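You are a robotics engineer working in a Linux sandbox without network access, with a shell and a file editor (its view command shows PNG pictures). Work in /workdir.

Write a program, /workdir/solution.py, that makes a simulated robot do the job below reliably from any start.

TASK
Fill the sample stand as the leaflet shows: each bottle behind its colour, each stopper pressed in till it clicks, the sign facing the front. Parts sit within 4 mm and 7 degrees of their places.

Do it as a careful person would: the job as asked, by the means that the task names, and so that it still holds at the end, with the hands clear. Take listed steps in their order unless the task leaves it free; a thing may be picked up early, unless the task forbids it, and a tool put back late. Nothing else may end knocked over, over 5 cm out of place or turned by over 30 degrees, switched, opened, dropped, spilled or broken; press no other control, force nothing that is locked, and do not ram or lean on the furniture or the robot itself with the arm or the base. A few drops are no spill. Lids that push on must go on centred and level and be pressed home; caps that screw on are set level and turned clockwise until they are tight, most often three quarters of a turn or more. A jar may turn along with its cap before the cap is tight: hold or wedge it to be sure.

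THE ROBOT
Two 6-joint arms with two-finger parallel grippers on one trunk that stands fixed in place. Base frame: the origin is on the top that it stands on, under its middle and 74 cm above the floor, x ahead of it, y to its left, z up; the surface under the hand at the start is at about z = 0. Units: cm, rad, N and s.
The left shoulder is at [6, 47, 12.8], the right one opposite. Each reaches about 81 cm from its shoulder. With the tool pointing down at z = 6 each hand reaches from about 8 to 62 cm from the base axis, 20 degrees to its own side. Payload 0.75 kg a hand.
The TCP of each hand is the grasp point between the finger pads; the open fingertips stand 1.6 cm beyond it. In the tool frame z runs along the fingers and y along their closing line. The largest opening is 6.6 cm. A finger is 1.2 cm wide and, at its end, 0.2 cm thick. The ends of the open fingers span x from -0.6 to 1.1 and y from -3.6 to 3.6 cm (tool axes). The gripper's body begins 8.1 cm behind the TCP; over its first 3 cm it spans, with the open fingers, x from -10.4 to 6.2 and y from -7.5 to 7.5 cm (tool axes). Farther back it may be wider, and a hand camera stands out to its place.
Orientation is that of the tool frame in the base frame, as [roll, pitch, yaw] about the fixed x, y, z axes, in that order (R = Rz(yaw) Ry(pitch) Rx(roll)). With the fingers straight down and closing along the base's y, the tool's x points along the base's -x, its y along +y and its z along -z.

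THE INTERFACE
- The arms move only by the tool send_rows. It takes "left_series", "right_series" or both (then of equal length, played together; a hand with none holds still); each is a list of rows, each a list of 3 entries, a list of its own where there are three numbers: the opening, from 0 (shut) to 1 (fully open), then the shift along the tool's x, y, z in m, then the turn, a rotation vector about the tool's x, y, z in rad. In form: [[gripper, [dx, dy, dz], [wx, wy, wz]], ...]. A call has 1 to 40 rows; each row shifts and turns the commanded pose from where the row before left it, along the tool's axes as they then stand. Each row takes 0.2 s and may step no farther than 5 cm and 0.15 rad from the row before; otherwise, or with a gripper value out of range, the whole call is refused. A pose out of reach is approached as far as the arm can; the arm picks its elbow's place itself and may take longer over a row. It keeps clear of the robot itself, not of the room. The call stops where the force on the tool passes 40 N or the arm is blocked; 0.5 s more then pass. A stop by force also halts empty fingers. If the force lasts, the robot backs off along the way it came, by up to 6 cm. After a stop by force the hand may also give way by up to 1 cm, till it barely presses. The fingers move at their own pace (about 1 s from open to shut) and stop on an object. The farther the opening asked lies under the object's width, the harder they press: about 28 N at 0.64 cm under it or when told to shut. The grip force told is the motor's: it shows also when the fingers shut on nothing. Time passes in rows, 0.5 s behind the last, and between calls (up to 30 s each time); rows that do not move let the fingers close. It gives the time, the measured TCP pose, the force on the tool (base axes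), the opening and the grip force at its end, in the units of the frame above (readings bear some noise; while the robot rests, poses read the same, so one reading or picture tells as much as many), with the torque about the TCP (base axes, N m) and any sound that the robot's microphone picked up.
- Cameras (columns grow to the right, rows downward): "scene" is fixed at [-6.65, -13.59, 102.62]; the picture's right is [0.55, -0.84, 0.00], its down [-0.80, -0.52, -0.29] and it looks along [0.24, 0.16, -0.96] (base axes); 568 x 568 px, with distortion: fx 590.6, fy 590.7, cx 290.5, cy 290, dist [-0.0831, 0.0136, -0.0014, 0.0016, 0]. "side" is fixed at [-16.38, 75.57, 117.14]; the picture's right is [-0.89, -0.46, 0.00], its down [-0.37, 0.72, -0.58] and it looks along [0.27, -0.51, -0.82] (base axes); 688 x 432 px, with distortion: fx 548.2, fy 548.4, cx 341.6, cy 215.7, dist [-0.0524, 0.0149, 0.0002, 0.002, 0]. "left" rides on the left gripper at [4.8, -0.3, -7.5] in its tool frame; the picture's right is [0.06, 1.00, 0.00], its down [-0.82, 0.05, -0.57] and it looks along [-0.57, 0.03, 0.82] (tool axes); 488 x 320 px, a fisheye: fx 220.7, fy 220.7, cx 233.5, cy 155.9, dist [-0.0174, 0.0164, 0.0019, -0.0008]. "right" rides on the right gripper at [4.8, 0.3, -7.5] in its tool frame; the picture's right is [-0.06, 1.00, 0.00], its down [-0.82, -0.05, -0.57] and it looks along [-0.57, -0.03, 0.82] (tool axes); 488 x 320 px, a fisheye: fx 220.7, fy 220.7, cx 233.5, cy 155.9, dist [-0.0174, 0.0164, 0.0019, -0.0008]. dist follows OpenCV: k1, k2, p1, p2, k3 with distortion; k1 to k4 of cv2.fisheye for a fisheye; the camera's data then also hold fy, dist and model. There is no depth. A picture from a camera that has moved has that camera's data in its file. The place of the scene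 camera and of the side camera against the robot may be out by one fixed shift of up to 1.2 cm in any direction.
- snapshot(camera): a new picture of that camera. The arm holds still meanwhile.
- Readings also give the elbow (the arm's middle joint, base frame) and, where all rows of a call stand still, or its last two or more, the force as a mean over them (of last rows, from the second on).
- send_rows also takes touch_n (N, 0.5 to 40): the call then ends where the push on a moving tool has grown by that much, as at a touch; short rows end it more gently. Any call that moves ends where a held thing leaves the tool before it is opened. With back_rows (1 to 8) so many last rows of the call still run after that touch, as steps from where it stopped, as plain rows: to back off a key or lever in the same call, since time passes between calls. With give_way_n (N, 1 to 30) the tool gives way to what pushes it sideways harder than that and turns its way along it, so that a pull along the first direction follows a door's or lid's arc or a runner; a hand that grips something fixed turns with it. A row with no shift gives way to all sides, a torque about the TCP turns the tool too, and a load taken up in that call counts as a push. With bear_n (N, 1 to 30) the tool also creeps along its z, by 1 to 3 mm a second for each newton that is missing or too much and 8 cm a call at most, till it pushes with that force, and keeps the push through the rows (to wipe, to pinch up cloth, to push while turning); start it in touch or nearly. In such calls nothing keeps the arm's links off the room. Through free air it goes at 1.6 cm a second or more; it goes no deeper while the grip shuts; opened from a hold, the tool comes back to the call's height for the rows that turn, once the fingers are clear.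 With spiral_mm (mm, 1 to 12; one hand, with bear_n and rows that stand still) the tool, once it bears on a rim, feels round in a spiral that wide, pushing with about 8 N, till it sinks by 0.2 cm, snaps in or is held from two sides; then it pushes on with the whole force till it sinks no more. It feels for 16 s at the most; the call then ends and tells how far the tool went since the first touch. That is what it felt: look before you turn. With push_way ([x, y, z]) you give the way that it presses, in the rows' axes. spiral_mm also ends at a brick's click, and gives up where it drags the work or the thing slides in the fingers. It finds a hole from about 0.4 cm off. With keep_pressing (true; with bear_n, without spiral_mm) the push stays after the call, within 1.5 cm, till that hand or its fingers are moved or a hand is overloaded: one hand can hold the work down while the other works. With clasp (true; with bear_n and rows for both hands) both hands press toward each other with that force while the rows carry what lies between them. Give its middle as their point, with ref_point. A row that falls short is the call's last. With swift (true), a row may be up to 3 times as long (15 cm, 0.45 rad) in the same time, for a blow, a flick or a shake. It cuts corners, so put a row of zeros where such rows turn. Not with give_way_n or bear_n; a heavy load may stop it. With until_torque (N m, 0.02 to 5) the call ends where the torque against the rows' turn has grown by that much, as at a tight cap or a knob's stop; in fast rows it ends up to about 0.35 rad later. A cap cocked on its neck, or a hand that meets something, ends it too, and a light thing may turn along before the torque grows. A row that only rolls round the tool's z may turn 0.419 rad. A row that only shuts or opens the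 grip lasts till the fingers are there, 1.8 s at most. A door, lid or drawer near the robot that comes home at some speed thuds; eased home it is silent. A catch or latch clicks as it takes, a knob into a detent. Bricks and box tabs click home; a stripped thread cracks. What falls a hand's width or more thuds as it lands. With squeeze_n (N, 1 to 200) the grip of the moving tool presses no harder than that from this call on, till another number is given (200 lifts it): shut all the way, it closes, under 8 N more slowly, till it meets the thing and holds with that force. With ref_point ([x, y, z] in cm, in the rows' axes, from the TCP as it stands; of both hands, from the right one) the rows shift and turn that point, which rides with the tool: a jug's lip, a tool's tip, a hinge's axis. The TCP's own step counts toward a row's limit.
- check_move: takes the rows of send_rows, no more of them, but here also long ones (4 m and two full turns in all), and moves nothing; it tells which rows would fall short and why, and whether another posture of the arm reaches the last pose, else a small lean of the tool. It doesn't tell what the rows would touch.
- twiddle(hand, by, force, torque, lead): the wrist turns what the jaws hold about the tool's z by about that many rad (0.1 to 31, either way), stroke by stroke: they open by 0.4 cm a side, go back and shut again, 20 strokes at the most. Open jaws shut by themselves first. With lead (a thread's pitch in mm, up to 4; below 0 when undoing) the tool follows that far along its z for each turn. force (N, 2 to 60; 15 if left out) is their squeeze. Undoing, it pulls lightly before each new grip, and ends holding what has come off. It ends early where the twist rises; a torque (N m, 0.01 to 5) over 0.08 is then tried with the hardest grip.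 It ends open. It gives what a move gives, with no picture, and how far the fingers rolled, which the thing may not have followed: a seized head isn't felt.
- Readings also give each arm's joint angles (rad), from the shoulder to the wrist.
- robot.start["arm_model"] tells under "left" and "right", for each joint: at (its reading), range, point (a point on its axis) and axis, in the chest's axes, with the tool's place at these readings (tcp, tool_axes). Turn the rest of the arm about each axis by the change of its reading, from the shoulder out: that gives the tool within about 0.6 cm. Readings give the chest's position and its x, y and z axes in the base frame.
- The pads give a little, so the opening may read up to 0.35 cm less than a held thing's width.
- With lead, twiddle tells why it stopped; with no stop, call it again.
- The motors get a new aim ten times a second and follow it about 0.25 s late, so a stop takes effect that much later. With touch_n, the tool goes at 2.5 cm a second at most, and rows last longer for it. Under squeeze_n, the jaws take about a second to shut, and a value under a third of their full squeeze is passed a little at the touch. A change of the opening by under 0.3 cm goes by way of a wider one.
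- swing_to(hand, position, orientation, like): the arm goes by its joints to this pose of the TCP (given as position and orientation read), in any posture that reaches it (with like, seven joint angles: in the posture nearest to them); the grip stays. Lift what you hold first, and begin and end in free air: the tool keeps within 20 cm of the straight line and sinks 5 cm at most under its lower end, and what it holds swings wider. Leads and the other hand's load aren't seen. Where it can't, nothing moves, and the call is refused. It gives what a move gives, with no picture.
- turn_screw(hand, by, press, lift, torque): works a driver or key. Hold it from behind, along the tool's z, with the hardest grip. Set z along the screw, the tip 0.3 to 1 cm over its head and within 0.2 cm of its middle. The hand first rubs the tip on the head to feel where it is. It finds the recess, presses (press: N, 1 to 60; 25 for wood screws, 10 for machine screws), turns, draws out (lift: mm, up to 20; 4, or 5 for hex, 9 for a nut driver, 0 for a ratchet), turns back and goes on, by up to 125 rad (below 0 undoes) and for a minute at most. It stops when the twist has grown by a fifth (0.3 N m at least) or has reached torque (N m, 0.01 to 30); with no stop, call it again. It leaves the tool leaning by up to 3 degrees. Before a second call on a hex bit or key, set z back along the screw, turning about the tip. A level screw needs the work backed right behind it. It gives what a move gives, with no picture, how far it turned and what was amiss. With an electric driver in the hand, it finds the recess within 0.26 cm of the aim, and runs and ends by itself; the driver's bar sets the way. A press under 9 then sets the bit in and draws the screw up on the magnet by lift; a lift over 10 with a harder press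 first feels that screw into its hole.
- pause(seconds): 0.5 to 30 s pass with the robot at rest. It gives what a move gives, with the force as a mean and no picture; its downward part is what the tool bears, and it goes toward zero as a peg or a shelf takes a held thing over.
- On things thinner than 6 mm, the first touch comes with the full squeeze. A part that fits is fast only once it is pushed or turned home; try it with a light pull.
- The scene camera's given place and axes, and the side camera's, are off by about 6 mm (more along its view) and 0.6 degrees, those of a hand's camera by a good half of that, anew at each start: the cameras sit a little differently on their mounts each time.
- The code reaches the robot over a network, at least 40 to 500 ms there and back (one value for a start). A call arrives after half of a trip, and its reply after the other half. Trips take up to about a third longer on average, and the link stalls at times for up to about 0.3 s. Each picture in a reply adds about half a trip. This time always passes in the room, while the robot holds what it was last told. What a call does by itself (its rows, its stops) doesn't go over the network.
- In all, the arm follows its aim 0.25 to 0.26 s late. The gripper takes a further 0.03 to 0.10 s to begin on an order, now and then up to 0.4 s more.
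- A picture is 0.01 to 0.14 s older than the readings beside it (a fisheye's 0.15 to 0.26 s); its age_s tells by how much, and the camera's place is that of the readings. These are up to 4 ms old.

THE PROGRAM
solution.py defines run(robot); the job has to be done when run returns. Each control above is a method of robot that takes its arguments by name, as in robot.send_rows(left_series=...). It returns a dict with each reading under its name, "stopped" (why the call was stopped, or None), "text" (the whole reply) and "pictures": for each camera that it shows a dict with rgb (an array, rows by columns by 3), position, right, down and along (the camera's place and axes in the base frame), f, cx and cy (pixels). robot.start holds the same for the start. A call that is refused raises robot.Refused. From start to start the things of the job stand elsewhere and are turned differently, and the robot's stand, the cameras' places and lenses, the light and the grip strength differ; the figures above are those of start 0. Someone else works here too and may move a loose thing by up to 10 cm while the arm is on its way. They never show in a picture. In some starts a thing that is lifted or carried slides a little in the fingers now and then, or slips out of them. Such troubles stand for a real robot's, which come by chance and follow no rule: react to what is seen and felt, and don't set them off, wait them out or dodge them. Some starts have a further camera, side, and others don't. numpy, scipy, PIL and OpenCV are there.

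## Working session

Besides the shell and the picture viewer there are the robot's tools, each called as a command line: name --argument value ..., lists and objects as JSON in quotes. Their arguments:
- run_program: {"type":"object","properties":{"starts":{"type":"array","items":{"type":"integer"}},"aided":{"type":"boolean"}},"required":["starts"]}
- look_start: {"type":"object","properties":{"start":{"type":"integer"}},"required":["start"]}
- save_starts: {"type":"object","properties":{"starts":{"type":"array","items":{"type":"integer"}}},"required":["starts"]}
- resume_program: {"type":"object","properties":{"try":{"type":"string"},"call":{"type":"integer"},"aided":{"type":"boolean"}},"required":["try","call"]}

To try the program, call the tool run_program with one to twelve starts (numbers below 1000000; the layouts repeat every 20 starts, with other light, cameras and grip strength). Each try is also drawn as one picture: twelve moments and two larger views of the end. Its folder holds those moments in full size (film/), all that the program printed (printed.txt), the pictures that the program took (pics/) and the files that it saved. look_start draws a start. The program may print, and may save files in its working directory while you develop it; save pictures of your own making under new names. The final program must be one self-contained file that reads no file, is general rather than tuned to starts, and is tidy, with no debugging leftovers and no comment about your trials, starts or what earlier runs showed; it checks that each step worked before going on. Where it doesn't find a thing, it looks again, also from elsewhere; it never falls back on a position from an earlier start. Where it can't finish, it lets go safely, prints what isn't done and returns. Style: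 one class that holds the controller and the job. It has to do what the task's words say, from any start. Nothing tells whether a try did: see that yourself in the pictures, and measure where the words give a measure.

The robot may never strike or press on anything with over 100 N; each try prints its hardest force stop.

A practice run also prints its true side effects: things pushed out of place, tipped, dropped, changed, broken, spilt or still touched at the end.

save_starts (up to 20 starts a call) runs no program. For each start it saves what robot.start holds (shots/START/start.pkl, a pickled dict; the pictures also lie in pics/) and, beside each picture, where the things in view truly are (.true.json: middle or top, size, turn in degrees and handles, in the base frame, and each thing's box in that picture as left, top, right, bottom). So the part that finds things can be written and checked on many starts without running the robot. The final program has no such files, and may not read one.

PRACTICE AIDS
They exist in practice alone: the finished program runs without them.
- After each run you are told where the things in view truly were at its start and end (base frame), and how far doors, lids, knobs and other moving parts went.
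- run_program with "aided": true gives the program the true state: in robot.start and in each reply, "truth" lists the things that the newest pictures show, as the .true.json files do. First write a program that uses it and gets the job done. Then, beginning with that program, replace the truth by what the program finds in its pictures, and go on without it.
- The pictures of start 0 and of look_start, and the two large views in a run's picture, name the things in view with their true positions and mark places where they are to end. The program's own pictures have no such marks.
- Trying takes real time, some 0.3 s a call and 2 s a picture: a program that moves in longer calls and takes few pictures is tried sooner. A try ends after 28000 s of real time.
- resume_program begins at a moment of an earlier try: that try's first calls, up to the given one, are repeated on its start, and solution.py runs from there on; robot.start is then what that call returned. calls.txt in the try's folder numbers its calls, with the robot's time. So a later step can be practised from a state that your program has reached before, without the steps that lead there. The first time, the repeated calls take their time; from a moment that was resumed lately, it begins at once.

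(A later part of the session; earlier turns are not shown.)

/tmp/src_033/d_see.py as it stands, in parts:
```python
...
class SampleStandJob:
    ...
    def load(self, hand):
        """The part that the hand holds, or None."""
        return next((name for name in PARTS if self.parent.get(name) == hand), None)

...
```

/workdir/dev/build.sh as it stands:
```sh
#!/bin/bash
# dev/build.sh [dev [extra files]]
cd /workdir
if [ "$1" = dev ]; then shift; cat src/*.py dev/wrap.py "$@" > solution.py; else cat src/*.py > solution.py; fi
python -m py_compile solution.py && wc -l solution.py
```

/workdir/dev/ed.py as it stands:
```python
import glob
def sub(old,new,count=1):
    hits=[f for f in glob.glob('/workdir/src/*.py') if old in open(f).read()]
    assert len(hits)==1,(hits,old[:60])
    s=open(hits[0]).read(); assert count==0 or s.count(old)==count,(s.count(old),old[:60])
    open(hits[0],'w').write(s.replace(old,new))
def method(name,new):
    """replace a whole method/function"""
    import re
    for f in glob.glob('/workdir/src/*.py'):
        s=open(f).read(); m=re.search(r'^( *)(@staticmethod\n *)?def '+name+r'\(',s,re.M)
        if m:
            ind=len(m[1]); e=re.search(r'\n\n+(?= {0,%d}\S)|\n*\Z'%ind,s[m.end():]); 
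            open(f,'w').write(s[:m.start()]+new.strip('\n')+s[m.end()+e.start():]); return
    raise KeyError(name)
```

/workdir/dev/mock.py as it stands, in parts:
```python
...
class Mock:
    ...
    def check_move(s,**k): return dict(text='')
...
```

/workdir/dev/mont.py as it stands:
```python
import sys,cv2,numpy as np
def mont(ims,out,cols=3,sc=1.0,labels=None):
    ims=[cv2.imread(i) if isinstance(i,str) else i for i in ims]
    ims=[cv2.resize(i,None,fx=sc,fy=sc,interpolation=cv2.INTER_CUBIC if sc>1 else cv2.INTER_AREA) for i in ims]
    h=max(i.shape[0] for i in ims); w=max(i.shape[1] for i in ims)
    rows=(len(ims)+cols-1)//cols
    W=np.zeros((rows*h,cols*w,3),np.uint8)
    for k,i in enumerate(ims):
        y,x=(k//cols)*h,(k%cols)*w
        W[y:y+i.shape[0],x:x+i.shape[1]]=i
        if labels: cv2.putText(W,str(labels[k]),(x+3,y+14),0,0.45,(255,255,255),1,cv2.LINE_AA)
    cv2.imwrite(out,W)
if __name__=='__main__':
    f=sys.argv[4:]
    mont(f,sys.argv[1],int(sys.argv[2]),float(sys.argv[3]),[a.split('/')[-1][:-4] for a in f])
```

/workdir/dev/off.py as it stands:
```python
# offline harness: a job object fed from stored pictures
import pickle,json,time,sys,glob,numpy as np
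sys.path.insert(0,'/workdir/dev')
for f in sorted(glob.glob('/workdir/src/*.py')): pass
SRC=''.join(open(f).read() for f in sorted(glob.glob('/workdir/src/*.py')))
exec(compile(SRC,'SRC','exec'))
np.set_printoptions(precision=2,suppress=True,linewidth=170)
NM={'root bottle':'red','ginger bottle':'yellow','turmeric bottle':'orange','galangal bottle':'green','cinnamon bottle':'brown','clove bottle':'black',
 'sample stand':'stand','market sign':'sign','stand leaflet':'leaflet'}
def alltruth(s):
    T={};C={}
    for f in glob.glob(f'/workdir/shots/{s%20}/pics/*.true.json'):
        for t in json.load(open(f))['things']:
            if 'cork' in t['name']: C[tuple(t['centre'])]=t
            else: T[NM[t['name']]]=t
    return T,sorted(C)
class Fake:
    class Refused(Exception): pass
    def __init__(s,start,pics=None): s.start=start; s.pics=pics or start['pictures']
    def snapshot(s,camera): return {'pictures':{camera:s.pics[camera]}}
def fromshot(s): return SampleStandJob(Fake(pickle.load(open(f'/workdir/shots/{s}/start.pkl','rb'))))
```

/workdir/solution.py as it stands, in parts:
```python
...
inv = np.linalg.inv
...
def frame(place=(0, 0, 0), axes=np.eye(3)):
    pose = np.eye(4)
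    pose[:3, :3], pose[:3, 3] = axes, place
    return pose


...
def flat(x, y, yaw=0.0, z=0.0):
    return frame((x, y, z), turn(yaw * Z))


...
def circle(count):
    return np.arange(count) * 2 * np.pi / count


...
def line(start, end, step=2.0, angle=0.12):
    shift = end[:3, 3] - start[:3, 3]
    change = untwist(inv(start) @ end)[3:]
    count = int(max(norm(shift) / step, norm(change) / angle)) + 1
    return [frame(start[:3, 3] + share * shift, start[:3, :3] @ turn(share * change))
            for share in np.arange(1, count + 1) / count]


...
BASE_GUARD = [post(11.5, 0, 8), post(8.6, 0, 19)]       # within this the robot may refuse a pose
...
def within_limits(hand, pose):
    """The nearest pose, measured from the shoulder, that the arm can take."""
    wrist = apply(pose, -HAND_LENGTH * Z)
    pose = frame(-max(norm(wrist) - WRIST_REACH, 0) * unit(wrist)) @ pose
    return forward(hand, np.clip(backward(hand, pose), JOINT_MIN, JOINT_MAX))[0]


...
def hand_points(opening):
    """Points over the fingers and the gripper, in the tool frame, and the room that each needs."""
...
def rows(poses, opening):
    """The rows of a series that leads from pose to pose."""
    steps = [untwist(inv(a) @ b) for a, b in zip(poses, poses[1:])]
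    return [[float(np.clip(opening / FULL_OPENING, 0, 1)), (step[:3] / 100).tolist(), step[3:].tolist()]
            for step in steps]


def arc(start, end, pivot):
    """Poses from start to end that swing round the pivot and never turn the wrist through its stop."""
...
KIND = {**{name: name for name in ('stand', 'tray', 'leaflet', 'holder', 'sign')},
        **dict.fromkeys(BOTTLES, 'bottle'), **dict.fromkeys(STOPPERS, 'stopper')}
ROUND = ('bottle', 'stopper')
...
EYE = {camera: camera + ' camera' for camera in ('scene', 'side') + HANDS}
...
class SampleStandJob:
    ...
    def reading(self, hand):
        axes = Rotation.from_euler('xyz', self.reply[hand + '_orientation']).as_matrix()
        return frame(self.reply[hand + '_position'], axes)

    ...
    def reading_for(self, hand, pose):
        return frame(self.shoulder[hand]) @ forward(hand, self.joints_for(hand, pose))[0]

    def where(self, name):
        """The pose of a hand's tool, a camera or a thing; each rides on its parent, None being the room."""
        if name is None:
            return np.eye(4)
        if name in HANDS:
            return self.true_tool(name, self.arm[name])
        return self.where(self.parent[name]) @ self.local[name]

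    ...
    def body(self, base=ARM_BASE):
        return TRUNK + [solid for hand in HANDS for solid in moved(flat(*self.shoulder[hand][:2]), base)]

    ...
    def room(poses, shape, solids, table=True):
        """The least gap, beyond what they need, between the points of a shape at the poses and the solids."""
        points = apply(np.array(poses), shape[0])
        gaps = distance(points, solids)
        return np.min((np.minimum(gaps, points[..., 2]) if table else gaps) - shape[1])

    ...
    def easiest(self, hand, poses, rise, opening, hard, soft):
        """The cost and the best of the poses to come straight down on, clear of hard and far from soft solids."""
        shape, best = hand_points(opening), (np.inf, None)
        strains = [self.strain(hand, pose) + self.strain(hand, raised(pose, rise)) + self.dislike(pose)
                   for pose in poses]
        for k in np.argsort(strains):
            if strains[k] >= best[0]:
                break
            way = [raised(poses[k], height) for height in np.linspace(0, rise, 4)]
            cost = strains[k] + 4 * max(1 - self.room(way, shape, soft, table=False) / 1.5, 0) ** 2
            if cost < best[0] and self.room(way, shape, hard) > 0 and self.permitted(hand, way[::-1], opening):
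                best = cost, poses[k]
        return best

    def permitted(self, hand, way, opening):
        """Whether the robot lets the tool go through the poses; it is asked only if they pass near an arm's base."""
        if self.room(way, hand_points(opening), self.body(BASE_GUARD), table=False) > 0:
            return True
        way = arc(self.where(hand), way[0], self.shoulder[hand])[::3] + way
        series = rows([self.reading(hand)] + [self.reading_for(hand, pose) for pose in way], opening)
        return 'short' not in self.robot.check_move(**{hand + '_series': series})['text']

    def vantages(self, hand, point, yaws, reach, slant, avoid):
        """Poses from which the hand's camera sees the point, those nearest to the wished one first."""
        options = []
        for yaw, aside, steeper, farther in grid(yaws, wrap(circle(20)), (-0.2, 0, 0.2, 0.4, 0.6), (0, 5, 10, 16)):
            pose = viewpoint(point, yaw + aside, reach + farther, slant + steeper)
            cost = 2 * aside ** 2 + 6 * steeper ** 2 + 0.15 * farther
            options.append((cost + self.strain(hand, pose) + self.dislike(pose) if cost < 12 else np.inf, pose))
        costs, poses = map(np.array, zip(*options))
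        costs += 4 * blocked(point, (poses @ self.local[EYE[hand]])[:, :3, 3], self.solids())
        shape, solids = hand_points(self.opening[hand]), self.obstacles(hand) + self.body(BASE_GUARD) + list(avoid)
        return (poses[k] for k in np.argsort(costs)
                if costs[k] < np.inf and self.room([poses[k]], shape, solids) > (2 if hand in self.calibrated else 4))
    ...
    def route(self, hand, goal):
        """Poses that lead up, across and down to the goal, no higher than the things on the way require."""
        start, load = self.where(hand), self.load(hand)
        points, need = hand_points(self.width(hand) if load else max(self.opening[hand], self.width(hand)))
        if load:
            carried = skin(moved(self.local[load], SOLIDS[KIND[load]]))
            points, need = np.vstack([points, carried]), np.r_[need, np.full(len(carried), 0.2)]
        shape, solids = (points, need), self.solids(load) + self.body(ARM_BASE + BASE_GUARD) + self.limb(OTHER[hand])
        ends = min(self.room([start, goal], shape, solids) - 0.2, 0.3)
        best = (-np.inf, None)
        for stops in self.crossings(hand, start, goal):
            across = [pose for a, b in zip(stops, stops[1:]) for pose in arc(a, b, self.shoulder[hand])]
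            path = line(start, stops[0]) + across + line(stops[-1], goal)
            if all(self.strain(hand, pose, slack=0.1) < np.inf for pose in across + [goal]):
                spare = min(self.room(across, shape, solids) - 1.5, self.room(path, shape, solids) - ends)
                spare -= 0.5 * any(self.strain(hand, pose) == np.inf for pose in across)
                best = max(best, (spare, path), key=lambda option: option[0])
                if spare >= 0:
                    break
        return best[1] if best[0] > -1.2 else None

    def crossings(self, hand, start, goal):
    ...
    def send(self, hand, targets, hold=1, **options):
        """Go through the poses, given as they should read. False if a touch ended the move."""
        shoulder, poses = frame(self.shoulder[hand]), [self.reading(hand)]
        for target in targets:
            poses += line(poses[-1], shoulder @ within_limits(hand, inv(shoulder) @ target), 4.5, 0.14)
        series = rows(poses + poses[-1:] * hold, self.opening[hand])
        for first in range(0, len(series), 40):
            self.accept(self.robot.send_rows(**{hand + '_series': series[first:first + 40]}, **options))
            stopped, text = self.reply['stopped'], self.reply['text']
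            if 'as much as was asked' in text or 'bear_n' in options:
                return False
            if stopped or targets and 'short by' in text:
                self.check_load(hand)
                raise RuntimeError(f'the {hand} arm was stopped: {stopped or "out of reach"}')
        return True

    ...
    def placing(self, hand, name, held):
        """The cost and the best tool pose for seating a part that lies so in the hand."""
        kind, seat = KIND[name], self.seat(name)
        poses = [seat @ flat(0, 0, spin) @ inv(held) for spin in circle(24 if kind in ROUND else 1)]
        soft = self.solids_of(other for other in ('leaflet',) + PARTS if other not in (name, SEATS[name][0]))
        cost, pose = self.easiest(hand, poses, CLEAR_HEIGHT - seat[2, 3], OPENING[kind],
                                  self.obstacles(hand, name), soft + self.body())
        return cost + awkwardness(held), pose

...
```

```bash
cd /workdir; cat > /tmp/e_b.py <<'EOF'
exec(open('/workdir/dev/ed.py').read())
sub('''        """The cost and the best tool pose for seating a part that lies so in the hand."""
        kind, seat = KIND[name], self.seat(name)
        poses = [seat @ flat(0, 0, spin) @ inv(held) for spin in circle(24 if kind in ROUND else 1)]
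''','''        """The cost and the best tool pose for seating a part that lies so in the hand, with the camera looking down."""
        kind, seat = KIND[name], self.seat(name)
        poses = [seat @ flat(0, 0, spin) @ inv(held) for spin in circle(24 if kind in ROUND else 1)]
        poses = [pose for pose in poses if (pose @ self.local[EYE[hand]])[2, 2] < -0.1]
''')
EOF
python /tmp/e_b.py; dev/build.sh; awk 'length>120' solution.py; (python dev/mock.py 6,0,3,9 drop=0.06 only=stopper seed=1 > /tmp/m0.txt 2>&1 & python dev/mock.py 12,15,17,2 drop=0.06 only=stopper seed=1 > /tmp/m1.txt 2>&1; wait); cat /tmp/m0.txt /tmp/m1.txt
```

```text
1910 solution.py
6 the stand is filled
   troubles 3 t 804 cpu 52 {'stopper 3': np.float64(-0.21)} [('stopper 2', [34.0, -19.0], 1.6), ('stopper 3', [23.0, -48.0], 1.6), ('stopper 3', [11.0, -8.0], 3.1)]
0 the stand is filled
   troubles 1 t 623 cpu 32 {} [('stopper 1', [33.0, -9.0], 1.6)]
3 the stand is filled
   troubles 15 t 1065 cpu 100 {'stopper 3': np.float64(-0.6)} [('stopper 3', [43.0, -15.0], 1.0), ('stopper 3', [6.0, 19.0], 1.6)]
9 the stand is filled
   troubles 2 t 794 cpu 50 {'stopper 3': np.float64(-0.35)} [('stopper 1', [29.0, -52.0], 1.0), ('stopper 3', [13.0, -16.0], 3.1)]
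12 the stand is filled
   troubles 3 t 944 cpu 87 {'stopper 5': np.float64(-0.55)} [('stopper 4', [48.0, 1.0], 1.6), ('stopper 5', [28.0, -9.0], 3.1), ('stopper 5', [25.0, 16.0], 3.1)]
15 the stand is filled
   troubles 3 t 995 cpu 70 {'stopper 2': np.float64(-0.6)} [('stopper 1', [28.0, 29.0], 1.0), ('stopper 2', [36.0, 10.0], 1.6), ('stopper 2', [24.0, -28.0], 1.6)]
17 the stand is filled
   troubles 3 t 797 cpu 49 {} [('stopper 1', [43.0, -44.0], 3.1), ('stopper 2', [1.0, -11.0], 1.6), ('stopper 2', [9.0, -20.0], 1.0)]
2 the stand is filled
   troubles 3 t 782 cpu 63 {} [('stopper 1', [42.0, -16.0], 1.0), ('stopper 1', [39.0, -13.0], 1.0), ('stopper 2', [32.0, -17.0], 3.1)]
```

```bash
cd /workdir; grep -h -B3 "TROUBLE.*stopped" runs/0{2[1-9],3*}_*/out.txt | grep -v "^--" | cut -c1-330 | tail -60; grep -l "TROUBLE.*stopped" runs/0{2[1-9],3*}_*/out.txt
```

```text
[244] RELEASE left black t=653.5
[248] FETCH black t=661.1
     [252] right hand out of reach, approached as far as the arm can: row 6 (row 6: the arm would meet the robot's body; short by 1.5 cm and 0.017 rad)
[252] TROUBLE the right arm was stopped: out of reach
[252] RECOVER t=682.6
[254] FETCH black t=685.0
     [255] right hand out of reach, approached as far as the arm can: row 2 (row 2: the arm would meet the robot's body; short by 2.0 cm and 0.017 rad)
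[255] TROUBLE the right arm was stopped: out of reach
[255] RECOVER t=687.0
[257] FETCH black t=689.4
     [258] right hand out of reach, approached as far as the arm can: row 2 (row 2: the arm would meet the robot's body; short by 2.1 cm and 0.017 rad)
[258] TROUBLE the right arm was stopped: out of reach
[258] RECOVER t=691.4
[260] FETCH black t=693.8
     [261] right hand out of reach, approached as far as the arm can: row 2 (row 2: the arm would meet the robot's body; short by 2.1 cm and 0.017 rad)
[261] TROUBLE the right arm was stopped: out of reach
[261] RECOVER t=695.8
[263] FETCH black t=698.4
     [264] right hand out of reach, approached as far as the arm can: row 2 (row 2: the arm would meet the robot's body; short by 2.0 cm and 0.017 rad)
[264] TROUBLE the right arm was stopped: out of reach
[264] RECOVER t=700.4
[266] FETCH black t=702.8
     [267] right hand out of reach, approached as far as the arm can: row 2 (row 2: the arm would meet the robot's body; short by 2.0 cm and 0.017 rad)
[267] TROUBLE the right arm was stopped: out of reach
[295]     l black ok 54/0.84 53/0.83 d=0.03   err [1.1 -0.87 0.0] tilt 0.1/0
[295] FETCH black t=779.9
     [298] right hand out of reach, approached as far as the arm can: row 6 (row 6: the arm would meet the robot's body; short by 1.3 cm and 0.017 rad)
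[298] TROUBLE the right arm was stopped: out of reach
[298] RECOVER t=799.0
[300] FETCH black t=801.5
     [301] right hand out of reach, approached as far as the arm can: row 2 (row 2: the arm would meet the robot's body; short by 2.1 cm and 0.017 rad)
[301] TROUBLE the right arm was stopped: out of reach
[301] RECOVER t=803.5
[303] FETCH black t=805.9
     [304] right hand out of reach, approached as far as the arm can: row 2 (row 2: the arm would meet the robot's body; short by 2.1 cm and 0.017 rad)
[304] TROUBLE the right arm was stopped: out of reach
[304] RECOVER t=808.0
[306] FETCH black t=810.4
     [307] right hand out of reach, approached as far as the arm can: row 2 (row 2: the arm would meet the robot's body; short by 2.0 cm and 0.017 rad)
[307] TROUBLE the right arm was stopped: out of reach
[307] RECOVER t=812.5
[309] FETCH black t=815.0
     [310] right hand out of reach, approached as far as the arm can: row 2 (row 2: the arm would meet the robot's body; short by 2.0 cm and 0.017 rad)
[310] TROUBLE the right arm was stopped: out of reach
[310] RECOVER t=816.9
[312] FETCH black t=819.4
     [313] right hand out of reach, approached as far as the arm can: row 2 (row 2: the arm would meet the robot's body; short by 2.0 cm and 0.017 rad)
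[313] TROUBLE the right arm was stopped: out of reach
[313] RECOVER t=821.4
[315] FETCH black t=823.9
     [316] right hand out of reach, approached as far as the arm can: row 2 (row 2: the arm would meet the robot's body; short by 2.0 cm and 0.017 rad)
[316] TROUBLE the right arm was stopped: out of reach
[605] TROUBLE sign has slipped out of the fingers
[605] RECOVER t=1434.0
     [606] stopped in row 2 (right hand): the held thing left the tool
[606] TROUBLE the left arm was stopped: stopped in row 2 (right hand): the held thing left the tool; the commanded pose is now the measured one
[251] TROUBLE black has slipped out of the fingers
[251] RECOVER t=476.7
     [252] stopped in row 2 (right hand): the held thing left the tool
[252] TROUBLE the left arm was stopped: stopped in row 2 (right hand): the held thing left the tool; the commanded pose is now the measured one
runs/027_start1106/out.txt
runs/030_start316/out.txt
runs/031_start322/out.txt
runs/031_start325/out.txt
```

```bash
cd /workdir; cat runs/033_start506/pics/335_right.json | head -c 700; echo; python - <<'EOF'
import glob,re
for run in ('033_start506','033_start500'):
    calls=[l.split() for l in open(f'/workdir/runs/{run}/calls.txt')]
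    snaps=[c for c in calls if c[3]=='snapshot']
    pics=sorted(p.split('/')[-1] for p in glob.glob(f'/workdir/runs/{run}/pics/*.png') if not p.split('/')[-1].startswith('000'))
    print(run,len(snaps),len(pics))
    print(' '.join(f'{p[:-4]}={c[0]}@{c[1]}' for p,c in zip(pics,snaps) if run.endswith('506') and 300<int(p[:3])<380))
calls=[l.split() for l in open(f'/workdir/runs/033_start506/calls.txt')]
print(' | '.join(f'{c[0]} {c[1]} {c[3][:4]}' for c in calls[275:325]))
EOF
```

```text
{"position": [34.67, -9.91, 10.06], "right": [-0.6595, -0.7508, 0.0362], "down": [0.2505, -0.1741, 0.9524], "along": [-0.7087, 0.6372, 0.303], "f": 220.7, "cx": 233.5, "cy": 155.9, "fy": 220.7, "dist": [-0.0174, 0.0164, 0.0019, -0.0008], "model": "fisheye", "age_s": 0.171}
033_start506 136 136
302_right=263@572.6 304_right=265@576.4 306_right=267@580.2 310_right=271@587.5 316_right=276@595.4 321_right=281@610.9 322_scene=282@611.6 327_right=287@621.1 331_right=291@628.0 332_scene=292@628.7 335_right=295@633.9 349_right=308@668.1 358_right=317@690.7 360_right=319@693.9 362_right=321@697.8 365_right=323@704.5 369_right=327@712.2 374_right=332@724.0 379_right=337@733.5
033_start500 93 93

276 595.4 snap | 277 597.8 send | 278 599.4 send | 279 601.9 send | 280 610.7 send | 281 610.9 snap | 282 611.6 snap | 283 614.3 send | 284 616.4 send | 285 618.6 send | 286 620.8 send | 287 621.1 snap | 288 622.6 send | 289 625.4 send | 290 627.7 send | 291 628.0 snap | 292 628.7 snap | 293 631.4 send | 294 633.5 send | 295 633.9 snap | 296 635.5 send | 297 638.2 send | 298 642.2 send | 299 643.4 send | 300 646.1 send | 301 648.0 send | 302 649.1 send | 303 650.9 send | 304 652.1 send | 305 653.8 send | 306 663.5 send | 307 667.8 send | 308 668.1 snap | 309 670.6 send | 310 672.8 send | 311 674.0 send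 | 312 675.1 send | 313 676.7 send | 314 679.1 send | 315 688.2 send | 316 690.4 send | 317 690.7 snap | 318 693.7 send | 319 693.9 snap | 320 697.5 send | 321 697.8 snap | 322 704.2 send | 323 704.5 snap | 324 707.5 send | 325 709.7 send
```

```bash
cd /workdir; python - <<'EOF'
import pickle,glob,collections
n=0
for f in sorted(glob.glob('runs/03[0-4]_*/log.pkl'))[-9:]:
    log,_=pickle.load(open(f,'rb'))
    T=collections.Counter(r['text'][:260] for name,k,r in log if name=='check_move')
    print(f,sum(T.values()))
    for t,c in T.most_common(2): print('    ',c,t)
EOF
```

```text
runs/032_start434/log.pkl 2
     2 every row is in reach
runs/032_start435/log.pkl 35
     20 every row is in reach
     1 left hand would fall short: row 13 (row 13: the arm would meet the robot's body; short by 0.5 cm and 0.0 rad; no clear posture reaches the last pose from here; it does with the tool turned by [-0.175, 0.122, -0.14] rad about the base axes)
runs/032_start436/log.pkl 75
     51 every row is in reach
     1 left hand would fall short: row 7 (row 7: the arm would meet the robot's body; short by 0.5 cm and 0.0 rad; no clear posture reaches the last pose from here; it does with the tool turned by [-0.017, 0.262, 0.0] rad about the base axes)
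runs/032_start437/log.pkl 60
     7 every row is in reach
     3 left hand would fall short: row 9, 10 (row 9: the arm would meet the robot's body; short by 1.3 cm and 0.0 rad; no clear posture reaches the last pose from here)
runs/032_start438/log.pkl 37
     19 every row is in reach
     1 left hand would fall short: row 12 (row 12: the arm would meet the robot's body; short by 0.4 cm and 0.0 rad; no clear posture reaches the last pose from here; it does with the tool turned by [0.105, 0.209, -0.122] rad about the base axes)
runs/032_start439/log.pkl 72
     48 every row is in reach
     1 right hand would fall short: row 9 (row 9: the arm would meet the robot's body; short by 1.0 cm and 0.0 rad; no clear posture reaches the last pose from here; it does with the tool turned by [-0.227, 0.105, -0.087] rad about the base axes)
runs/034_start500/log.pkl 70
     50 every row is in reach
     1 left hand would fall short: row 13 (row 13: the arm would meet the robot's body; short by 0.8 cm and 0.0 rad; no clear posture reaches the last pose from here; it does with the tool turned by [0.035, 0.244, -0.105] rad about the base axes)
runs/034_start504/log.pkl 24
     24 every row is in reach
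runs/034_start506/log.pkl 33
     19 every row is in reach
     2 left hand would fall short: row 11, 12 (row 11: the arm would meet the robot's body; short by 0.5 cm and 0.0 rad; no clear posture reaches the last pose from here)
```

```bash
cd /workdir; cat > /tmp/e_c.py <<'EOF'
exec(open('/workdir/dev/ed.py').read())
method('permitted','''
    def permitted(self, hand, way, opening):
        """Whether the robot lets the tool go through the poses; it is asked only if they pass near an arm's base."""
        if self.room(way, hand_points(opening), self.body(BASE_GUARD), table=False) > 0:
            return True
        return self.passable(hand, arc(self.where(hand), way[0], self.shoulder[hand])[::3] + way, opening)

    def passable(self, hand, way, opening):
        """Whether the robot says that it can lead the tool from where it is through the poses."""
        way = way[::-(len(way) // 40 + 1)][::-1]
        poses = [self.limited(hand, self.reading_for(hand, pose)) for pose in way]
        series = rows([self.reading(hand)] + poses, opening)
        return 'short' not in self.robot.check_move(**{hand + '_series': series})['text']

    def limited(self, hand, pose):
        """The nearest pose, as it would read, that the arm can take."""
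        shoulder = frame(self.shoulder[hand])
        return shoulder @ within_limits(hand, inv(shoulder) @ pose)
''')
sub('''        shoulder, poses = frame(self.shoulder[hand]), [self.reading(hand)]
        for target in targets:
            poses += line(poses[-1], shoulder @ within_limits(hand, inv(shoulder) @ target), 4.5, 0.14)
''','''        poses = [self.reading(hand)]
        for target in targets:
            poses += line(poses[-1], self.limited(hand, target), 4.5, 0.14)
''')
sub('''        """Poses that lead up, across and down to the goal, no higher than the things on the way require."""
''','''        """Poses that lead up, across and down to the goal, no higher than the things on the way require, or None.

        After a trouble, the robot is asked too whether it can follow them."""
''')
sub('''        best = (-np.inf, None)
        for stops in self.crossings''','''        best = (-1.2, None)
        for stops in self.crossings''')
sub('''                best = max(best, (spare, path), key=lambda option: option[0])
                if spare >= 0:
                    break
        return best[1] if best[0] > -1.2 else None
''','''                if spare > best[0] and (not self.shunned or self.passable(hand, path, self.opening[hand])):
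                    best = spare, path
                if best[0] >= 0:
                    break
        return best[1]
''')
EOF
python /tmp/e_c.py; dev/build.sh; awk 'length>120' solution.py; (python dev/mock.py 6,0 drop=0.06 seed=1 > /tmp/m0.txt 2>&1 & python dev/mock.py 12,15 drop=0.06 seed=1 > /tmp/m1.txt 2>&1; wait); cat /tmp/m0.txt /tmp/m1.txt
```

```text
1923 solution.py
6 the stand is filled
   troubles 3 t 792 cpu 47 {} [('red', [52.0, 28.0], 1.6), ('red', [18.0, 26.0], 1.6), ('red', [17.0, 6.0], 1.6)]
0 the stand is filled
   troubles 3 t 813 cpu 56 {'yellow': np.float64(-0.07)} [('red', [10.0, 7.0], 1.6), ('yellow', [20.0, 28.0], 1.6), ('black', [41.0, 30.0], 1.6)]
12 not done: red, stopper 1
   troubles 5 t 842 cpu 64 {} [('red', [59.0, 29.0], 1.6), ('red', [73.0, 18.0], 1.6), ('yellow', [34.0, 22.0], 1.6)]
15 the stand is filled
   troubles 3 t 964 cpu 68 {} [('red', [47.0, 50.0], 1.6), ('green', [20.0, 22.0], 1.6), ('black', [24.0, 33.0], 1.6)]
```

```bash
cd /workdir; cp -r src /tmp/src_036; dev/build.sh dev dev/drop.py
```

```text
2044 solution.py
```

run_program --starts '[524,526,538,522]' --aided true

```text
start 524: the program ran to its end; ended at 812 s after 371 calls; force stops 0; side effects: none; picture: runs/036_start524/film.png
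truly, at the start (base frame, cm): sample stand middle [37.1, -1.3, 2.0], turned 48.0 degrees; root bottle middle [44.2, 41.0, 4.1], turned -178.0 degrees; ginger bottle middle [23.2, 39.5, 4.1], turned -7.0 degrees; turmeric bottle middle [49.5, 23.7, 4.1], turned -13.0 degrees; galangal bottle middle [17.4, 30.2, 4.1], turned -6.0 degrees; cinnamon bottle middle [29.5, 19.6, 4.1], turned 28.0 degrees; clove bottle middle [43.4, 34.7, 4.1], turned 32.0 degrees; market sign middle [47.0, -32.0, 7.7], turned -90.0 degrees; cork stopper middle [30.2, -26.5, 2.0], turned -90.0 degrees; cork stopper middle [35.8, -26.5, 2.0], turned -90.0 degrees; cork stopper middle [30.2, -32.0, 2.0], turned -90.0 degrees; cork stopper middle [35.8, -32.0, 2.0], turned -90.0 degrees; cork stopper middle [30.2, -37.5, 2.0], turned -90.0 degrees; cork stopper middle [35.8, -37.5, 2.0], turned -90.0 degrees; stand leaflet middle [64.4, 6.7, 13.3], turned -93.0 degrees
truly, at the end (base frame, cm): sample stand middle [36.8, -0.7, 2.0], turned 49.0 degrees; root bottle middle [28.8, -10.9, 5.5], turned 158.0 degrees; ginger bottle middle [32.2, -7.0, 5.5], turned -3.0 degrees; turmeric bottle middle [35.6, -2.9, 5.5], turned -54.0 degrees; galangal bottle middle [39.1, 0.8, 5.5], turned -31.0 degrees; cinnamon bottle middle [42.5, 4.7, 5.5], turned -11.0 degrees; clove bottle middle [45.9, 8.7, 5.5], turned -68.0 degrees; market sign middle [34.2, 1.7, 9.3], turned 49.0 degrees; cork stopper middle [45.9, 8.7, 9.8], turned -124.0 degrees; cork stopper middle [42.5, 4.7, 9.8], turned -42.0 degrees; cork stopper middle [39.1, 0.8, 9.8], turned -56.0 degrees; cork stopper middle [35.6, -2.9, 9.8], turned -102.0 degrees; cork stopper middle [32.2, -7.0, 9.8], turned -57.0 degrees; cork stopper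 middle [28.8, -10.9, 9.8], turned -87.0 degrees
the stand is filled
troubles 0 pics 90 calls 372 real 959 cpu 45

start 526: the program ran to its end; ended at 1045 s after 558 calls; force stops 0; side effects: none; picture: runs/036_start526/film.png
truly, at the start (base frame, cm): sample stand middle [33.4, 2.4, 2.0], turned 48.0 degrees; root bottle middle [49.1, 42.9, 4.1], turned 80.0 degrees; ginger bottle middle [21.5, 41.5, 4.1], turned 3.0 degrees; turmeric bottle middle [40.4, 28.1, 4.1], turned 40.0 degrees; galangal bottle middle [24.5, 32.3, 4.1], turned -108.0 degrees; cinnamon bottle middle [33.9, 26.8, 4.1], turned -46.0 degrees; clove bottle middle [38.0, 35.7, 4.1], turned 175.0 degrees; market sign middle [47.0, -32.0, 7.7], turned -90.0 degrees; cork stopper middle [30.2, -26.5, 2.0], turned -90.0 degrees; cork stopper middle [35.8, -26.5, 2.0], turned -90.0 degrees; cork stopper middle [30.2, -32.0, 2.0], turned -90.0 degrees; cork stopper middle [35.8, -32.0, 2.0], turned -90.0 degrees; cork stopper middle [30.2, -37.5, 2.0], turned -90.0 degrees; cork stopper middle [35.8, -37.5, 2.0], turned -90.0 degrees; stand leaflet middle [64.1, 1.8, 13.3], turned -86.0 degrees
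truly, at the end (base frame, cm): sample stand middle [33.4, 2.4, 2.0], turned 48.0 degrees; root bottle middle [25.1, -7.5, 5.5], turned 8.0 degrees; ginger bottle middle [28.5, -3.7, 5.5], turned 126.0 degrees; turmeric bottle middle [32.1, 0.0, 5.5], turned -108.0 degrees; galangal bottle middle [35.6, 3.9, 5.5], turned 180.0 degrees; cinnamon bottle middle [39.1, 7.8, 5.5], turned -39.0 degrees; clove bottle middle [42.4, 11.6, 5.5], turned 6.0 degrees; market sign middle [30.8, 4.6, 9.3], turned 48.0 degrees; cork stopper middle [42.4, 11.6, 9.8], turned -124.0 degrees; cork stopper middle [39.1, 7.8, 9.8], turned -103.0 degrees; cork stopper middle [35.6, 3.9, 9.8], turned -41.0 degrees; cork stopper middle [32.1, 0.0, 9.8], turned -87.0 degrees; cork stopper middle [28.5, -3.7, 9.8], turned -42.0 degrees; cork stopper middle [25.1, -7.5, 9.8], turned -102.0 degrees
the stand is filled
troubles 2 pics 134 calls 559 real 1219 cpu 80

start 538: the program ran to its end; ended at 2308 s after 1096 calls; force stops 0; side effects: none; picture: runs/036_start538/film.png
truly, at the start (base frame, cm): sample stand middle [26.0, 8.4, 2.0], turned 89.0 degrees; root bottle middle [41.9, 34.2, 4.1], turned 24.0 degrees; ginger bottle middle [25.1, 45.5, 4.1], turned -30.0 degrees; turmeric bottle middle [32.1, 29.1, 4.1], turned -36.0 degrees; galangal bottle middle [18.3, 36.3, 4.1], turned -5.0 degrees; cinnamon bottle middle [38.4, 24.7, 4.1], turned 41.0 degrees; clove bottle middle [34.8, 39.3, 4.1], turned 12.0 degrees; market sign middle [42.0, -27.0, 7.7], turned -90.0 degrees; cork stopper middle [25.2, -21.5, 2.0], turned -90.0 degrees; cork stopper middle [30.8, -21.5, 2.0], turned -90.0 degrees; cork stopper middle [25.2, -27.0, 2.0], turned -90.0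 degrees; cork stopper middle [30.8, -27.0, 2.0], turned -90.0 degrees; cork stopper middle [25.2, -32.5, 2.0], turned -90.0 degrees; cork stopper middle [30.8, -32.5, 2.0], turned -90.0 degrees; stand leaflet middle [60.1, 8.6, 13.3], turned -85.0 degrees
truly, at the end (base frame, cm): sample stand middle [26.0, 8.4, 2.0], turned 89.0 degrees; root bottle middle [26.5, -4.5, 5.5], turned -19.0 degrees; ginger bottle middle [26.5, 0.5, 5.5], turned -106.0 degrees; turmeric bottle middle [26.6, 5.8, 5.5], turned -67.0 degrees; galangal bottle middle [26.7, 10.9, 5.5], turned -36.0 degrees; cinnamon bottle middle [26.7, 16.2, 5.5], turned 12.0 degrees; clove bottle middle [26.9, 21.3, 5.5], turned -146.0 degrees; market sign middle [42.0, -27.0, 7.7], turned -90.0 degrees; cork stopper middle [13.8, -26.4, 1.4], turned -109.0 degrees; cork stopper middle [26.7, 16.2, 9.8], turned -16.0 degrees; cork stopper middle [32.4, -1.6, 1.3], turned -140.0 degrees; cork stopper middle [26.6, 5.8, 9.8], turned -77.0 degrees; cork stopper middle [26.5, 0.5, 9.8], turned -46.0 degrees; cork stopper middle [26.5, -4.5, 9.8], turned -76.0 degrees
ion.py", line 1915, in run
    self.complete(name)
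    ~~~~~~~~~~~~~^^^^^^
  File "solution.py", line 1893, in complete
    troubled = not self.attempt(self.fetch, name)
                   ~~~~~~~~~~~~^^^^^^^^^^^^^^^^^^
  File "solution.py", line 2042, in _attempt2
    if s.reply['t']>2300: raise SystemError('time cap')
                          ^^^^^^^^^^^^^^^^^^^^^^^^^^^^^
SystemError: time cap

troubles 10 pics 265 calls 1097 real 2608 cpu 288

start 522: the program ran to its end; ended at 1023 s after 469 calls; force stops 0; side effects: none; picture: runs/036_start522/film.png
truly, at the start (base frame, cm): sample stand middle [28.9, 1.0, 2.0], turned -5.0 degrees; root bottle middle [27.6, 46.4, 4.1], turned 3.0 degrees; ginger bottle middle [28.9, 39.0, 4.1], turned 9.0 degrees; turmeric bottle middle [29.0, 12.4, 4.1], turned 34.0 degrees; galangal bottle middle [21.3, 25.2, 4.1], turned -13.0 degrees; cinnamon bottle middle [41.3, 16.6, 4.1], turned -168.0 degrees; clove bottle middle [48.0, 34.2, 4.1], turned -9.0 degrees; market sign middle [47.0, -32.0, 7.7], turned -90.0 degrees; cork stopper middle [30.2, -26.5, 2.0], turned -90.0 degrees; cork stopper middle [35.8, -26.5, 2.0], turned -90.0 degrees; cork stopper middle [30.2, -32.0, 2.0], turned -90.0 degrees; cork stopper middle [35.8, -32.0, 2.0], turned -90.0 degrees; cork stopper middle [30.2, -37.5, 2.0], turned -90.0 degrees; cork stopper middle [35.8, -37.5, 2.0], turned -90.0 degrees; stand leaflet middle [64.3, -2.9, 13.3], turned -86.0 degrees
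truly, at the end (base frame, cm): sample stand middle [28.8, 1.2, 2.0], turned -4.0 degrees; root bottle middle [15.7, 1.6, 5.5], turned -30.0 degrees; ginger bottle middle [21.0, 1.2, 5.5], turned 6.0 degrees; turmeric bottle middle [26.2, 0.8, 5.5], turned 74.0 degrees; galangal bottle middle [31.4, 0.5, 5.5], turned 29.0 degrees; cinnamon bottle middle [36.6, 0.2, 5.5], turned -93.0 degrees; clove bottle middle [41.7, -0.2, 5.5], turned -11.0 degrees; market sign middle [29.0, 4.8, 9.3], turned -4.0 degrees; cork stopper middle [41.7, -0.2, 9.8], turned -79.0 degrees; cork stopper middle [36.6, 0.2, 9.8], turned -78.0 degrees; cork stopper middle [31.4, 0.5, 9.8], turned -94.0 degrees; cork stopper middle [26.2, 0.8, 9.8], turned -124.0 degrees; cork stopper middle [21.0, 1.2, 9.8], turned -79.0 degrees; cork stopper middle [15.7, 1.6, 9.8], turned -117.0 degrees
the stand is filled
troubles 2 pics 108 calls 470 real 1215 cpu 78
```

```bash
cd /workdir; grep -v "^\[[0-9]*\]     \|settled\|lowered\|^     \[" runs/036_start538/out.txt | grep -n -A150 "FETCH stopper 4" | cut -c1-170 | head -170; grep -h "TROUBLE\|FORCED" runs/036_start52*/out.txt
```

```text
90:[491] FETCH stopper 4 t=963.1
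91-[493] GRASP right stopper 4 [23.33 -27.7 3.76 0.26 0.5] t=967.5
92-[501] DELIVER right stopper 4 t=984.1
93-[502] FORCED DROP stopper 4 at [27.16 10.11 17.62]
94-[502] TROUBLE stopper 4 has slipped out of the fingers
95-[502] RECOVER t=989.7
96:[505] FETCH stopper 4 t=995.2
97-[505] SEEK stopper 4 t=995.2
98-[509]    LOOSE cork stopper [31.2 20.3 5.4] 91
99-[518]   RESTING stopper 4 near [37.3 -39.64 1.35] 3 views score -0.0 [38.05 -39.34 1.3 0.0 0.0]
100-[529]   RESTING stopper 4 near [31.84 20.14 1.35] 3 views score 74.21 [29.32 19.59 5.05 90.0 -75.0]
101:[529] FETCH stopper 4 t=1048.6
102-[529] DISLODGE stopper 4 t=1048.6
103-[538]   RESTING stopper 4 near [29.28 19.57 5.07] 3 views score 72.36 [29.28 19.62 5.2 90.0 -90.0]
104-[554]   RESTING stopper 4 near [33.15 13.47 5.2] 3 views score 94.5 [31.74 10.98 1.44 59.01 135.0]
105:[554] FETCH stopper 4 t=1106.0
106-[554] DISLODGE stopper 4 t=1106.0
107-[563]   RESTING stopper 4 near [31.69 10.91 1.44] 3 views score 104.75 [31.78 10.97 1.44 59.01 135.0]
108-[579]   RESTING stopper 4 near [33.59 17.84 1.45] 3 views score 9.2 [28.55 15.14 4.99 59.01 180.0]
109:[579] FETCH stopper 4 t=1158.9
110-[579] SEEK stopper 4 t=1158.9
111-[582]    LOOSE cork stopper [33.7 11.6 1.3] 58
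112-[591]   RESTING stopper 4 near [31.69 10.69 1.3] 3 views score 103.64 [31.78 10.9 1.44 59.01 135.0]
113:[591] FETCH stopper 4 t=1188.8
114-[591] DISLODGE stopper 4 t=1188.8
115-[600]   RESTING stopper 4 near [31.75 10.88 1.44] 3 views score 103.26 [31.71 10.95 1.44 59.01 120.0]
116-[616]   RESTING stopper 4 near [32.24 3.66 1.45] 3 views score 83.74 [30.62 3.89 1.44 59.01 75.0]
117:[616] FETCH stopper 4 t=1250.4
118-[616] DISLODGE stopper 4 t=1250.4
119-[625]   RESTING stopper 4 near [30.62 3.92 1.45] 3 views score 76.44 [30.77 3.85 1.44 59.01 90.0]
120-[643]   RESTING stopper 4 near [32.59 10.77 1.43] 3 views score 37.54 [27.87 15.17 4.99 59.01 150.0]
121:[643] FETCH stopper 4 t=1314.4
122-[643] SEEK stopper 4 t=1314.4
123-[646]    LOOSE cork stopper [32.6 4.5 1.3] 60
124-[655]   RESTING stopper 4 near [32.34 4.05 1.35] 3 views score 79.12 [30.72 3.99 1.44 59.01 75.0]
125:[655] FETCH stopper 4 t=1347.8
126-[655] DISLODGE stopper 4 t=1347.8
127-[664]   RESTING stopper 4 near [30.68 4.0 1.44] 3 views score 77.38 [30.7 3.94 1.44 59.01 75.0]
128-[686]   RESTING stopper 4 near [32.43 -3.04 1.45] 3 views score 64.21 [30.54 -2.23 1.44 59.01 45.0]
129:[689] FETCH stopper 4 t=1438.0
130-[689] SEEK stopper 4 t=1438.0
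131-[692]    LOOSE cork stopper [32.4 -1.6 1.3] 60
132-[701]   RESTING stopper 4 near [30.76 -9.01 1.35] 3 views score 71.23 [27.24 -5.61 4.9 90.0 -30.0]
133-[713]   RESTING stopper 4 near [37.06 -15.91 1.35] 3 views score -0.0 [38.11 -20.86 1.3 0.0 0.0]
134-[722]   RESTING stopper 4 near [18.2 -63.07 1.35] 3 views score 65.49 [14.3 -68.02 1.3 180.0 0.0]
135-[734]   RESTING stopper 4 near [30.71 -19.21 2.75] 3 views score -0.0 [27.56 -23.11 2.25 0.0 0.0]
136-[743]   RESTING stopper 4 near [21.74 -19.6 2.75] 3 views score -0.0 [21.74 -22.6 2.25 0.0 0.0]
137-[752]   RESTING stopper 4 near [30.15 -5.04 5.35] 3 views score 57.4 [27.9 -5.79 4.85 0.0 0.0]
138-[766]   RESTING stopper 4 near [30.07 2.36 5.35] 3 views score 55.96 [30.93 -1.92 1.44 59.01 120.0]
139:[769] FETCH stopper 4 t=1604.6
140-[769] DISLODGE stopper 4 t=1604.6
141-[781]   RESTING stopper 4 near [30.92 -1.92 1.45] 3 views score 71.18 [27.12 -5.07 4.9 90.0 0.0]
142:[784] FETCH stopper 4 t=1638.1
143-[793] GRASP right stopper 4 [28.1 -5.2 5.9 3.13 0.3] t=1656.8
144-[797] TROUBLE stopper 4 is not under the fingers
145-[797] RECOVER t=1666.3
146-[809]   RESTING stopper 4 near [27.31 -5.19 4.86] 3 views score 85.78 [27.61 -5.94 4.85 0.0 0.0]
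147:[812] FETCH stopper 4 t=1691.8
148-[812] SEEK stopper 4 t=1691.8
149-[815]    LOOSE cork stopper [32.4 -1.6 1.3] 60
150-[824]   RESTING stopper 4 near [30.49 0.03 1.35] 3 views score 83.12 [27.13 -4.59 4.9 90.0 15.0]
151:[827] FETCH stopper 4 t=1729.3
152-[839] GRASP right stopper 4 [28.45 -4.4 5.63 0.25 0.55] t=1759.8
153-[839] TROUBLE the right hand finds no free way
154-[839] RECOVER t=1759.8
155-[850]   RESTING stopper 4 near [27.0 -4.77 4.91] 3 views score 83.58 [27.23 -5.37 4.99 59.01 0.0]
156:[853] FETCH stopper 4 t=1784.5
157-[856] GRASP right stopper 4 [28.46 -5.63 6.08 -0.04 0.55] t=1788.6
158-[860] TROUBLE stopper 4 is not under the fingers
159-[860] RECOVER t=1795.7
160-[872]   RESTING stopper 4 near [27.07 -5.58 4.98] 3 views score 93.16 [27.29 -5.62 4.99 59.01 -30.0]
161:[875] FETCH stopper 4 t=1820.2
162-[878] GRASP right stopper 4 [28.17 -6.15 6.29 -0.48 0.3] t=1826.3
163-[885] TROUBLE stopper 4 is not under the fingers
164-[885] RECOVER t=1839.6
165-[897]   RESTING stopper 4 near [27.11 -5.6 5.03] 3 views score 90.25 [27.71 -5.9 4.85 0.0 0.0]
166:[900] FETCH stopper 4 t=1863.6
167-[900] SEEK stopper 4 t=1863.6
168-[903]    LOOSE cork stopper [32.4 -1.6 1.3] 60
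169-[915]   RESTING stopper 4 near [43.97 -39.4 1.35] 3 views score -0.0 [39.02 -39.55 1.3 0.0 0.0]
170-[924]   RESTING stopper 4 near [72.93 -40.72 1.35] 3 views score 32.05 [73.68 -39.37 1.3 180.0 0.0]
171-[933]   RESTING stopper 4 near [14.54 -64.56 1.35] 3 views score 61.77 [10.64 -67.86 1.3 180.0 0.0]
172-[947]   RESTING stopper 4 near [30.09 2.42 5.35] 3 views score 55.92 [30.82 -2.0 1.44 59.01 105.0]
173:[950] FETCH stopper 4 t=1962.3
174-[950] DISLODGE stopper 4 t=1962.3
175-[962]   RESTING stopper 4 near [30.85 -1.98 1.44] 3 views score 76.16 [27.19 -4.98 4.99 59.01 0.0]
176-[965] TROUBLE stopper 4 is not within reach
177-[965] FETCH stopper 5 t=1997.4
178-[967] GRASP right stopper 5 [28.81 -21.99 3.73 -0.0 0.6] t=2003.3
179-[974] DELIVER right stopper 5 t=2019.6
180-[976] INSERT right stopper 5 [24.79 15.22 11.46 1.29 0.6] t=2024.1
181-[980]   OVER stopper 5 est miss [0.03 -0.04 1.83] rel err [0.04 -0.06 -0.07]
182-[981] RELEASE right stopper 5 brown t=2034.2
183-[986] FETCH stopper 6 t=2040.8
184-[988] GRASP right stopper 6 [23.49 -22.07 3.79 0.52 0.35] t=2048.5
185-[994] DELIVER right stopper 6 t=2062.7
186-[994] SET_DOWN right stopper 6 t=2062.7
187-[999] RELEASE right stopper 6 t=2074.2
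188-[1003] FETCH stopper 6 t=2080.5
189-[1008] GRASP left stopper 6 [39.02 0.11 3.08 -1.05 0.35] t=2101.5
190-[1014] TROUBLE stopper 6 is not under the fingers
191-[1014] RECOVER t=2113.7
192-[1017] FETCH stopper 6 t=2119.6
193-[1023] GRASP left stopper 6 [30.74 -1.38 3.09 3.14 0.2] t=2127.4
194-[1027] TROUBLE stopper 6 is not under the fingers
195-[1027] RECOVER t=2138.9
196-[1043]   RESTING stopper 6 near [30.8 -1.38 1.31] 3 views score 70.18 [27.14 -4.83 4.99 59.01 0.0]
197-[1046] FETCH stopper 6 t=2180.1
198-[1046] SEEK stopper 6 t=2180.1
199-[1049]    LOOSE cork stopper [40.5 10.2 1.3] 180
200-[1049]    LOOSE cork stopper [32.4 -1.6 1.3] 60
201-[1058]   RESTING stopper 6 near [38.76 7.53 1.35] 3 views score 101.43 [38.61 9.48 1.3 180.0 0.0]
202-[1058] FETCH stopper 6 t=2211.0
203-[1068] GRASP right stopper 6 [38.69 9.07 1.89 1.57 0.75] t=2244.9
204-[1078] DELIVER right stopper 6 t=2271.4
205-[1078] SET_DOWN right stopper 6 t=2271.4
206-[1083] RELEASE right stopper 6 t=2287.5
207-[1096]   RESTING stopper 6 near [11.77 -26.74 1.7] 3 views score 85.93 [12.12 -27.01 1.35 90.0 165.0]
208-[1096] Traceback (most recent call last):
209-  File "solution.py", line 2005, in run
210-    try: exp(j) if 'exp' in globals() else j.run()
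211-                                           ~~~~~^^
212-  File "solution.py", line 1915, in run
213-    self.complete(name)
214-    ~~~~~~~~~~~~~^^^^^^
215-  File "solution.py", line 1893, in complete
216-    troubled = not self.attempt(self.fetch, name)
217-                   ~~~~~~~~~~~~^^^^^^^^^^^^^^^^^^
218-  File "solution.py", line 2042, in _attempt2
219-    if s.reply['t']>2300: raise SystemError('time cap')
220-                          ^^^^^^^^^^^^^^^^^^^^^^^^^^^^^
221-SystemError: time cap
222-
[136] FORCED DROP brown at [40.84 16.79 19.95]
[136] TROUBLE brown has slipped out of the fingers
[220] FORCED DROP stopper 1 at [26.43 -6.61 17.13]
[220] TROUBLE stopper 1 has slipped out of the fingers
[159] FORCED DROP brown at [38.26 13.4 20.85]
[159] TROUBLE brown has slipped out of the fingers
[235] FORCED DROP black at [41.09 27.99 20.4]
[235] TROUBLE black has slipped out of the fingers
```

```bash
cd /workdir; cat dev/rset.py; grep -n "^\[7[6-8][0-9]\]" runs/036_start538/out.txt | cut -c1-150 | head -30; python dev/rp.py 036_start538 2 0 777:stand 779:stand 781:stand 563:stand 600:stand 625:stand 2>&1 | tail
```

```text
# collect all RESTING events with truth into /tmp/rset.pkl
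exec(open('/workdir/dev/rp.py').read().split("if __name__")[0])
import re,copy
NM={'root bottle':'red','ginger bottle':'yellow','turmeric bottle':'orange','galangal bottle':'green','cinnamon bottle':'brown','clove bottle':'black'}
E=[]
for f in sorted(glob.glob('/workdir/runs/0[23]*/out.txt')):
    run=f.split('/')[3]; ev=re.findall(r'\[(\d+)\]   RESTING (.*?) near \[(.*?)\] (\d) views',open(f).read())
    if not ev: continue
    log,states=load(run); neg=0; seen=[]
    for n,name,c,nv in ev:
        n=int(n); c=np.array(list(map(float,c.split()))); ks=[k for k in sorted(states) if k<=n][-int(nv):]
        try: j,v=restore(run,ks[-1])
        except Exception as e: print(run,'skip',e); break
        T=[t for k in ks for t in log[k][2].get('truth',[])]
        st=[t for k in sorted(states) if k<=n for t in log[k][2].get('truth',[]) if t['name']=='sample stand']
        if not st or 'tray' not in j.local: continue
        off=np.r_[j.where('stand')[:2,3]-st[-1]['centre'][:2],0]
        if name in BOTTLES: C=[t for t in T if NM.get(t['name'])==name]
        else: C=[t for t in T if 'cork' in t['name'] and all(norm(j.middle(m)-off-t['centre'])>1.5 for m in STOPPERS if m in j.local)]
        C=[t for t in C if abs(np.add(t['centre'],off)-c)[:2].max()<5]
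        t=dict(C[-1],centre=np.add(C[-1]['centre'],off)) if C else None
        if t is None:
            neg+=1
            if neg>6: continue
        else:
            if sum(norm(t['centre']-s)<0.3 for s in seen)>=3: continue
            seen.append(t['centre'])
        E.append(dict(run=run,n=n,name=name,c=c,t=t,start=log[0][2],states=[states[k] for k in ks],pics=[log[k][2]['pictures'] for k in ks],cam=log[ks[-1]][1]['camera']))
    print(run,len(E),flush=True)
pickle.dump(E,open('/tmp/rset.pkl','wb'))
import collections; print(collections.Counter((KIND[e['name']],e['t'] and (round(e['t']['tilt']/30)*30,round(e['t']['centre'][2]))) for e in E))
714:[766]   RESTING stopper 4 near [30.07 2.36 5.35] 3 views score 55.96 [30.93 -1.92 1.44 59.01 120.0]
715:[766]      true cork stopper [32.4 -1.6 1.3] 60 -140.0
716:[766]      true cork stopper [26.6 5.8 9.8] 0 -77.0
717:[766]      true cork stopper [26.5 0.5 9.8] 0 -46.0
718:[766]     l stopper 4 FAIL 11/0.92 d=0.00   err [-1.47 -0.32 0.14] tilt 59.0/60
720:[769]     l stopper 4 ok 18/0.67 d=0.01   err [-1.48 -0.32 0.15] tilt 59.0/60
721:[769] FETCH stopper 4 t=1604.6
722:[769] DISLODGE stopper 4 t=1604.6
727:[781]   RESTING stopper 4 near [30.92 -1.92 1.45] 3 views score 71.18 [27.12 -5.07 4.9 90.0 0.0]
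728:[781]      true cork stopper [32.4 -1.6 1.3] 60 -140.0
729:[781]      true cork stopper [26.5 0.5 9.8] 0 -46.0
730:[781]      true cork stopper [26.5 -4.5 9.8] 0 -76.0
731:[781]     r stopper 4 FAIL 11/0.33 d=0.00   err [0.62 -0.57 -4.9] tilt 90.0/0
733:[784]     r stopper 4 ok 27/0.79 d=0.18   err [0.72 -0.71 -4.92] tilt 89.7/0
734:[784] FETCH stopper 4 t=1638.1
736:[787]     r stopper 4 FAIL 13/0.37 11/0.28 d=0.00   err [0.72 -0.71 -4.92] tilt 89.7/0
737:[787]       search stopper 4 0.61 [28.92 -3.82 30.95]
738:[787]     r stopper 4 FAIL 13/0.37 16/0.40 d=0.00   err [0.72 -0.71 -4.92] tilt 89.7/0
Traceback (most recent call last):
  File "/workdir/dev/rp.py", line 30, in <module>
    j,v=restore(run,int(n))
        ~~~~~~~^^^^^^^^^^^^
  File "/workdir/dev/rp.py", line 11, in restore
    j.__dict__.update(copy.deepcopy(states[n])); j.spread=j.spread.astype(float)
                                    ~~~~~~^^^
KeyError: 777
```

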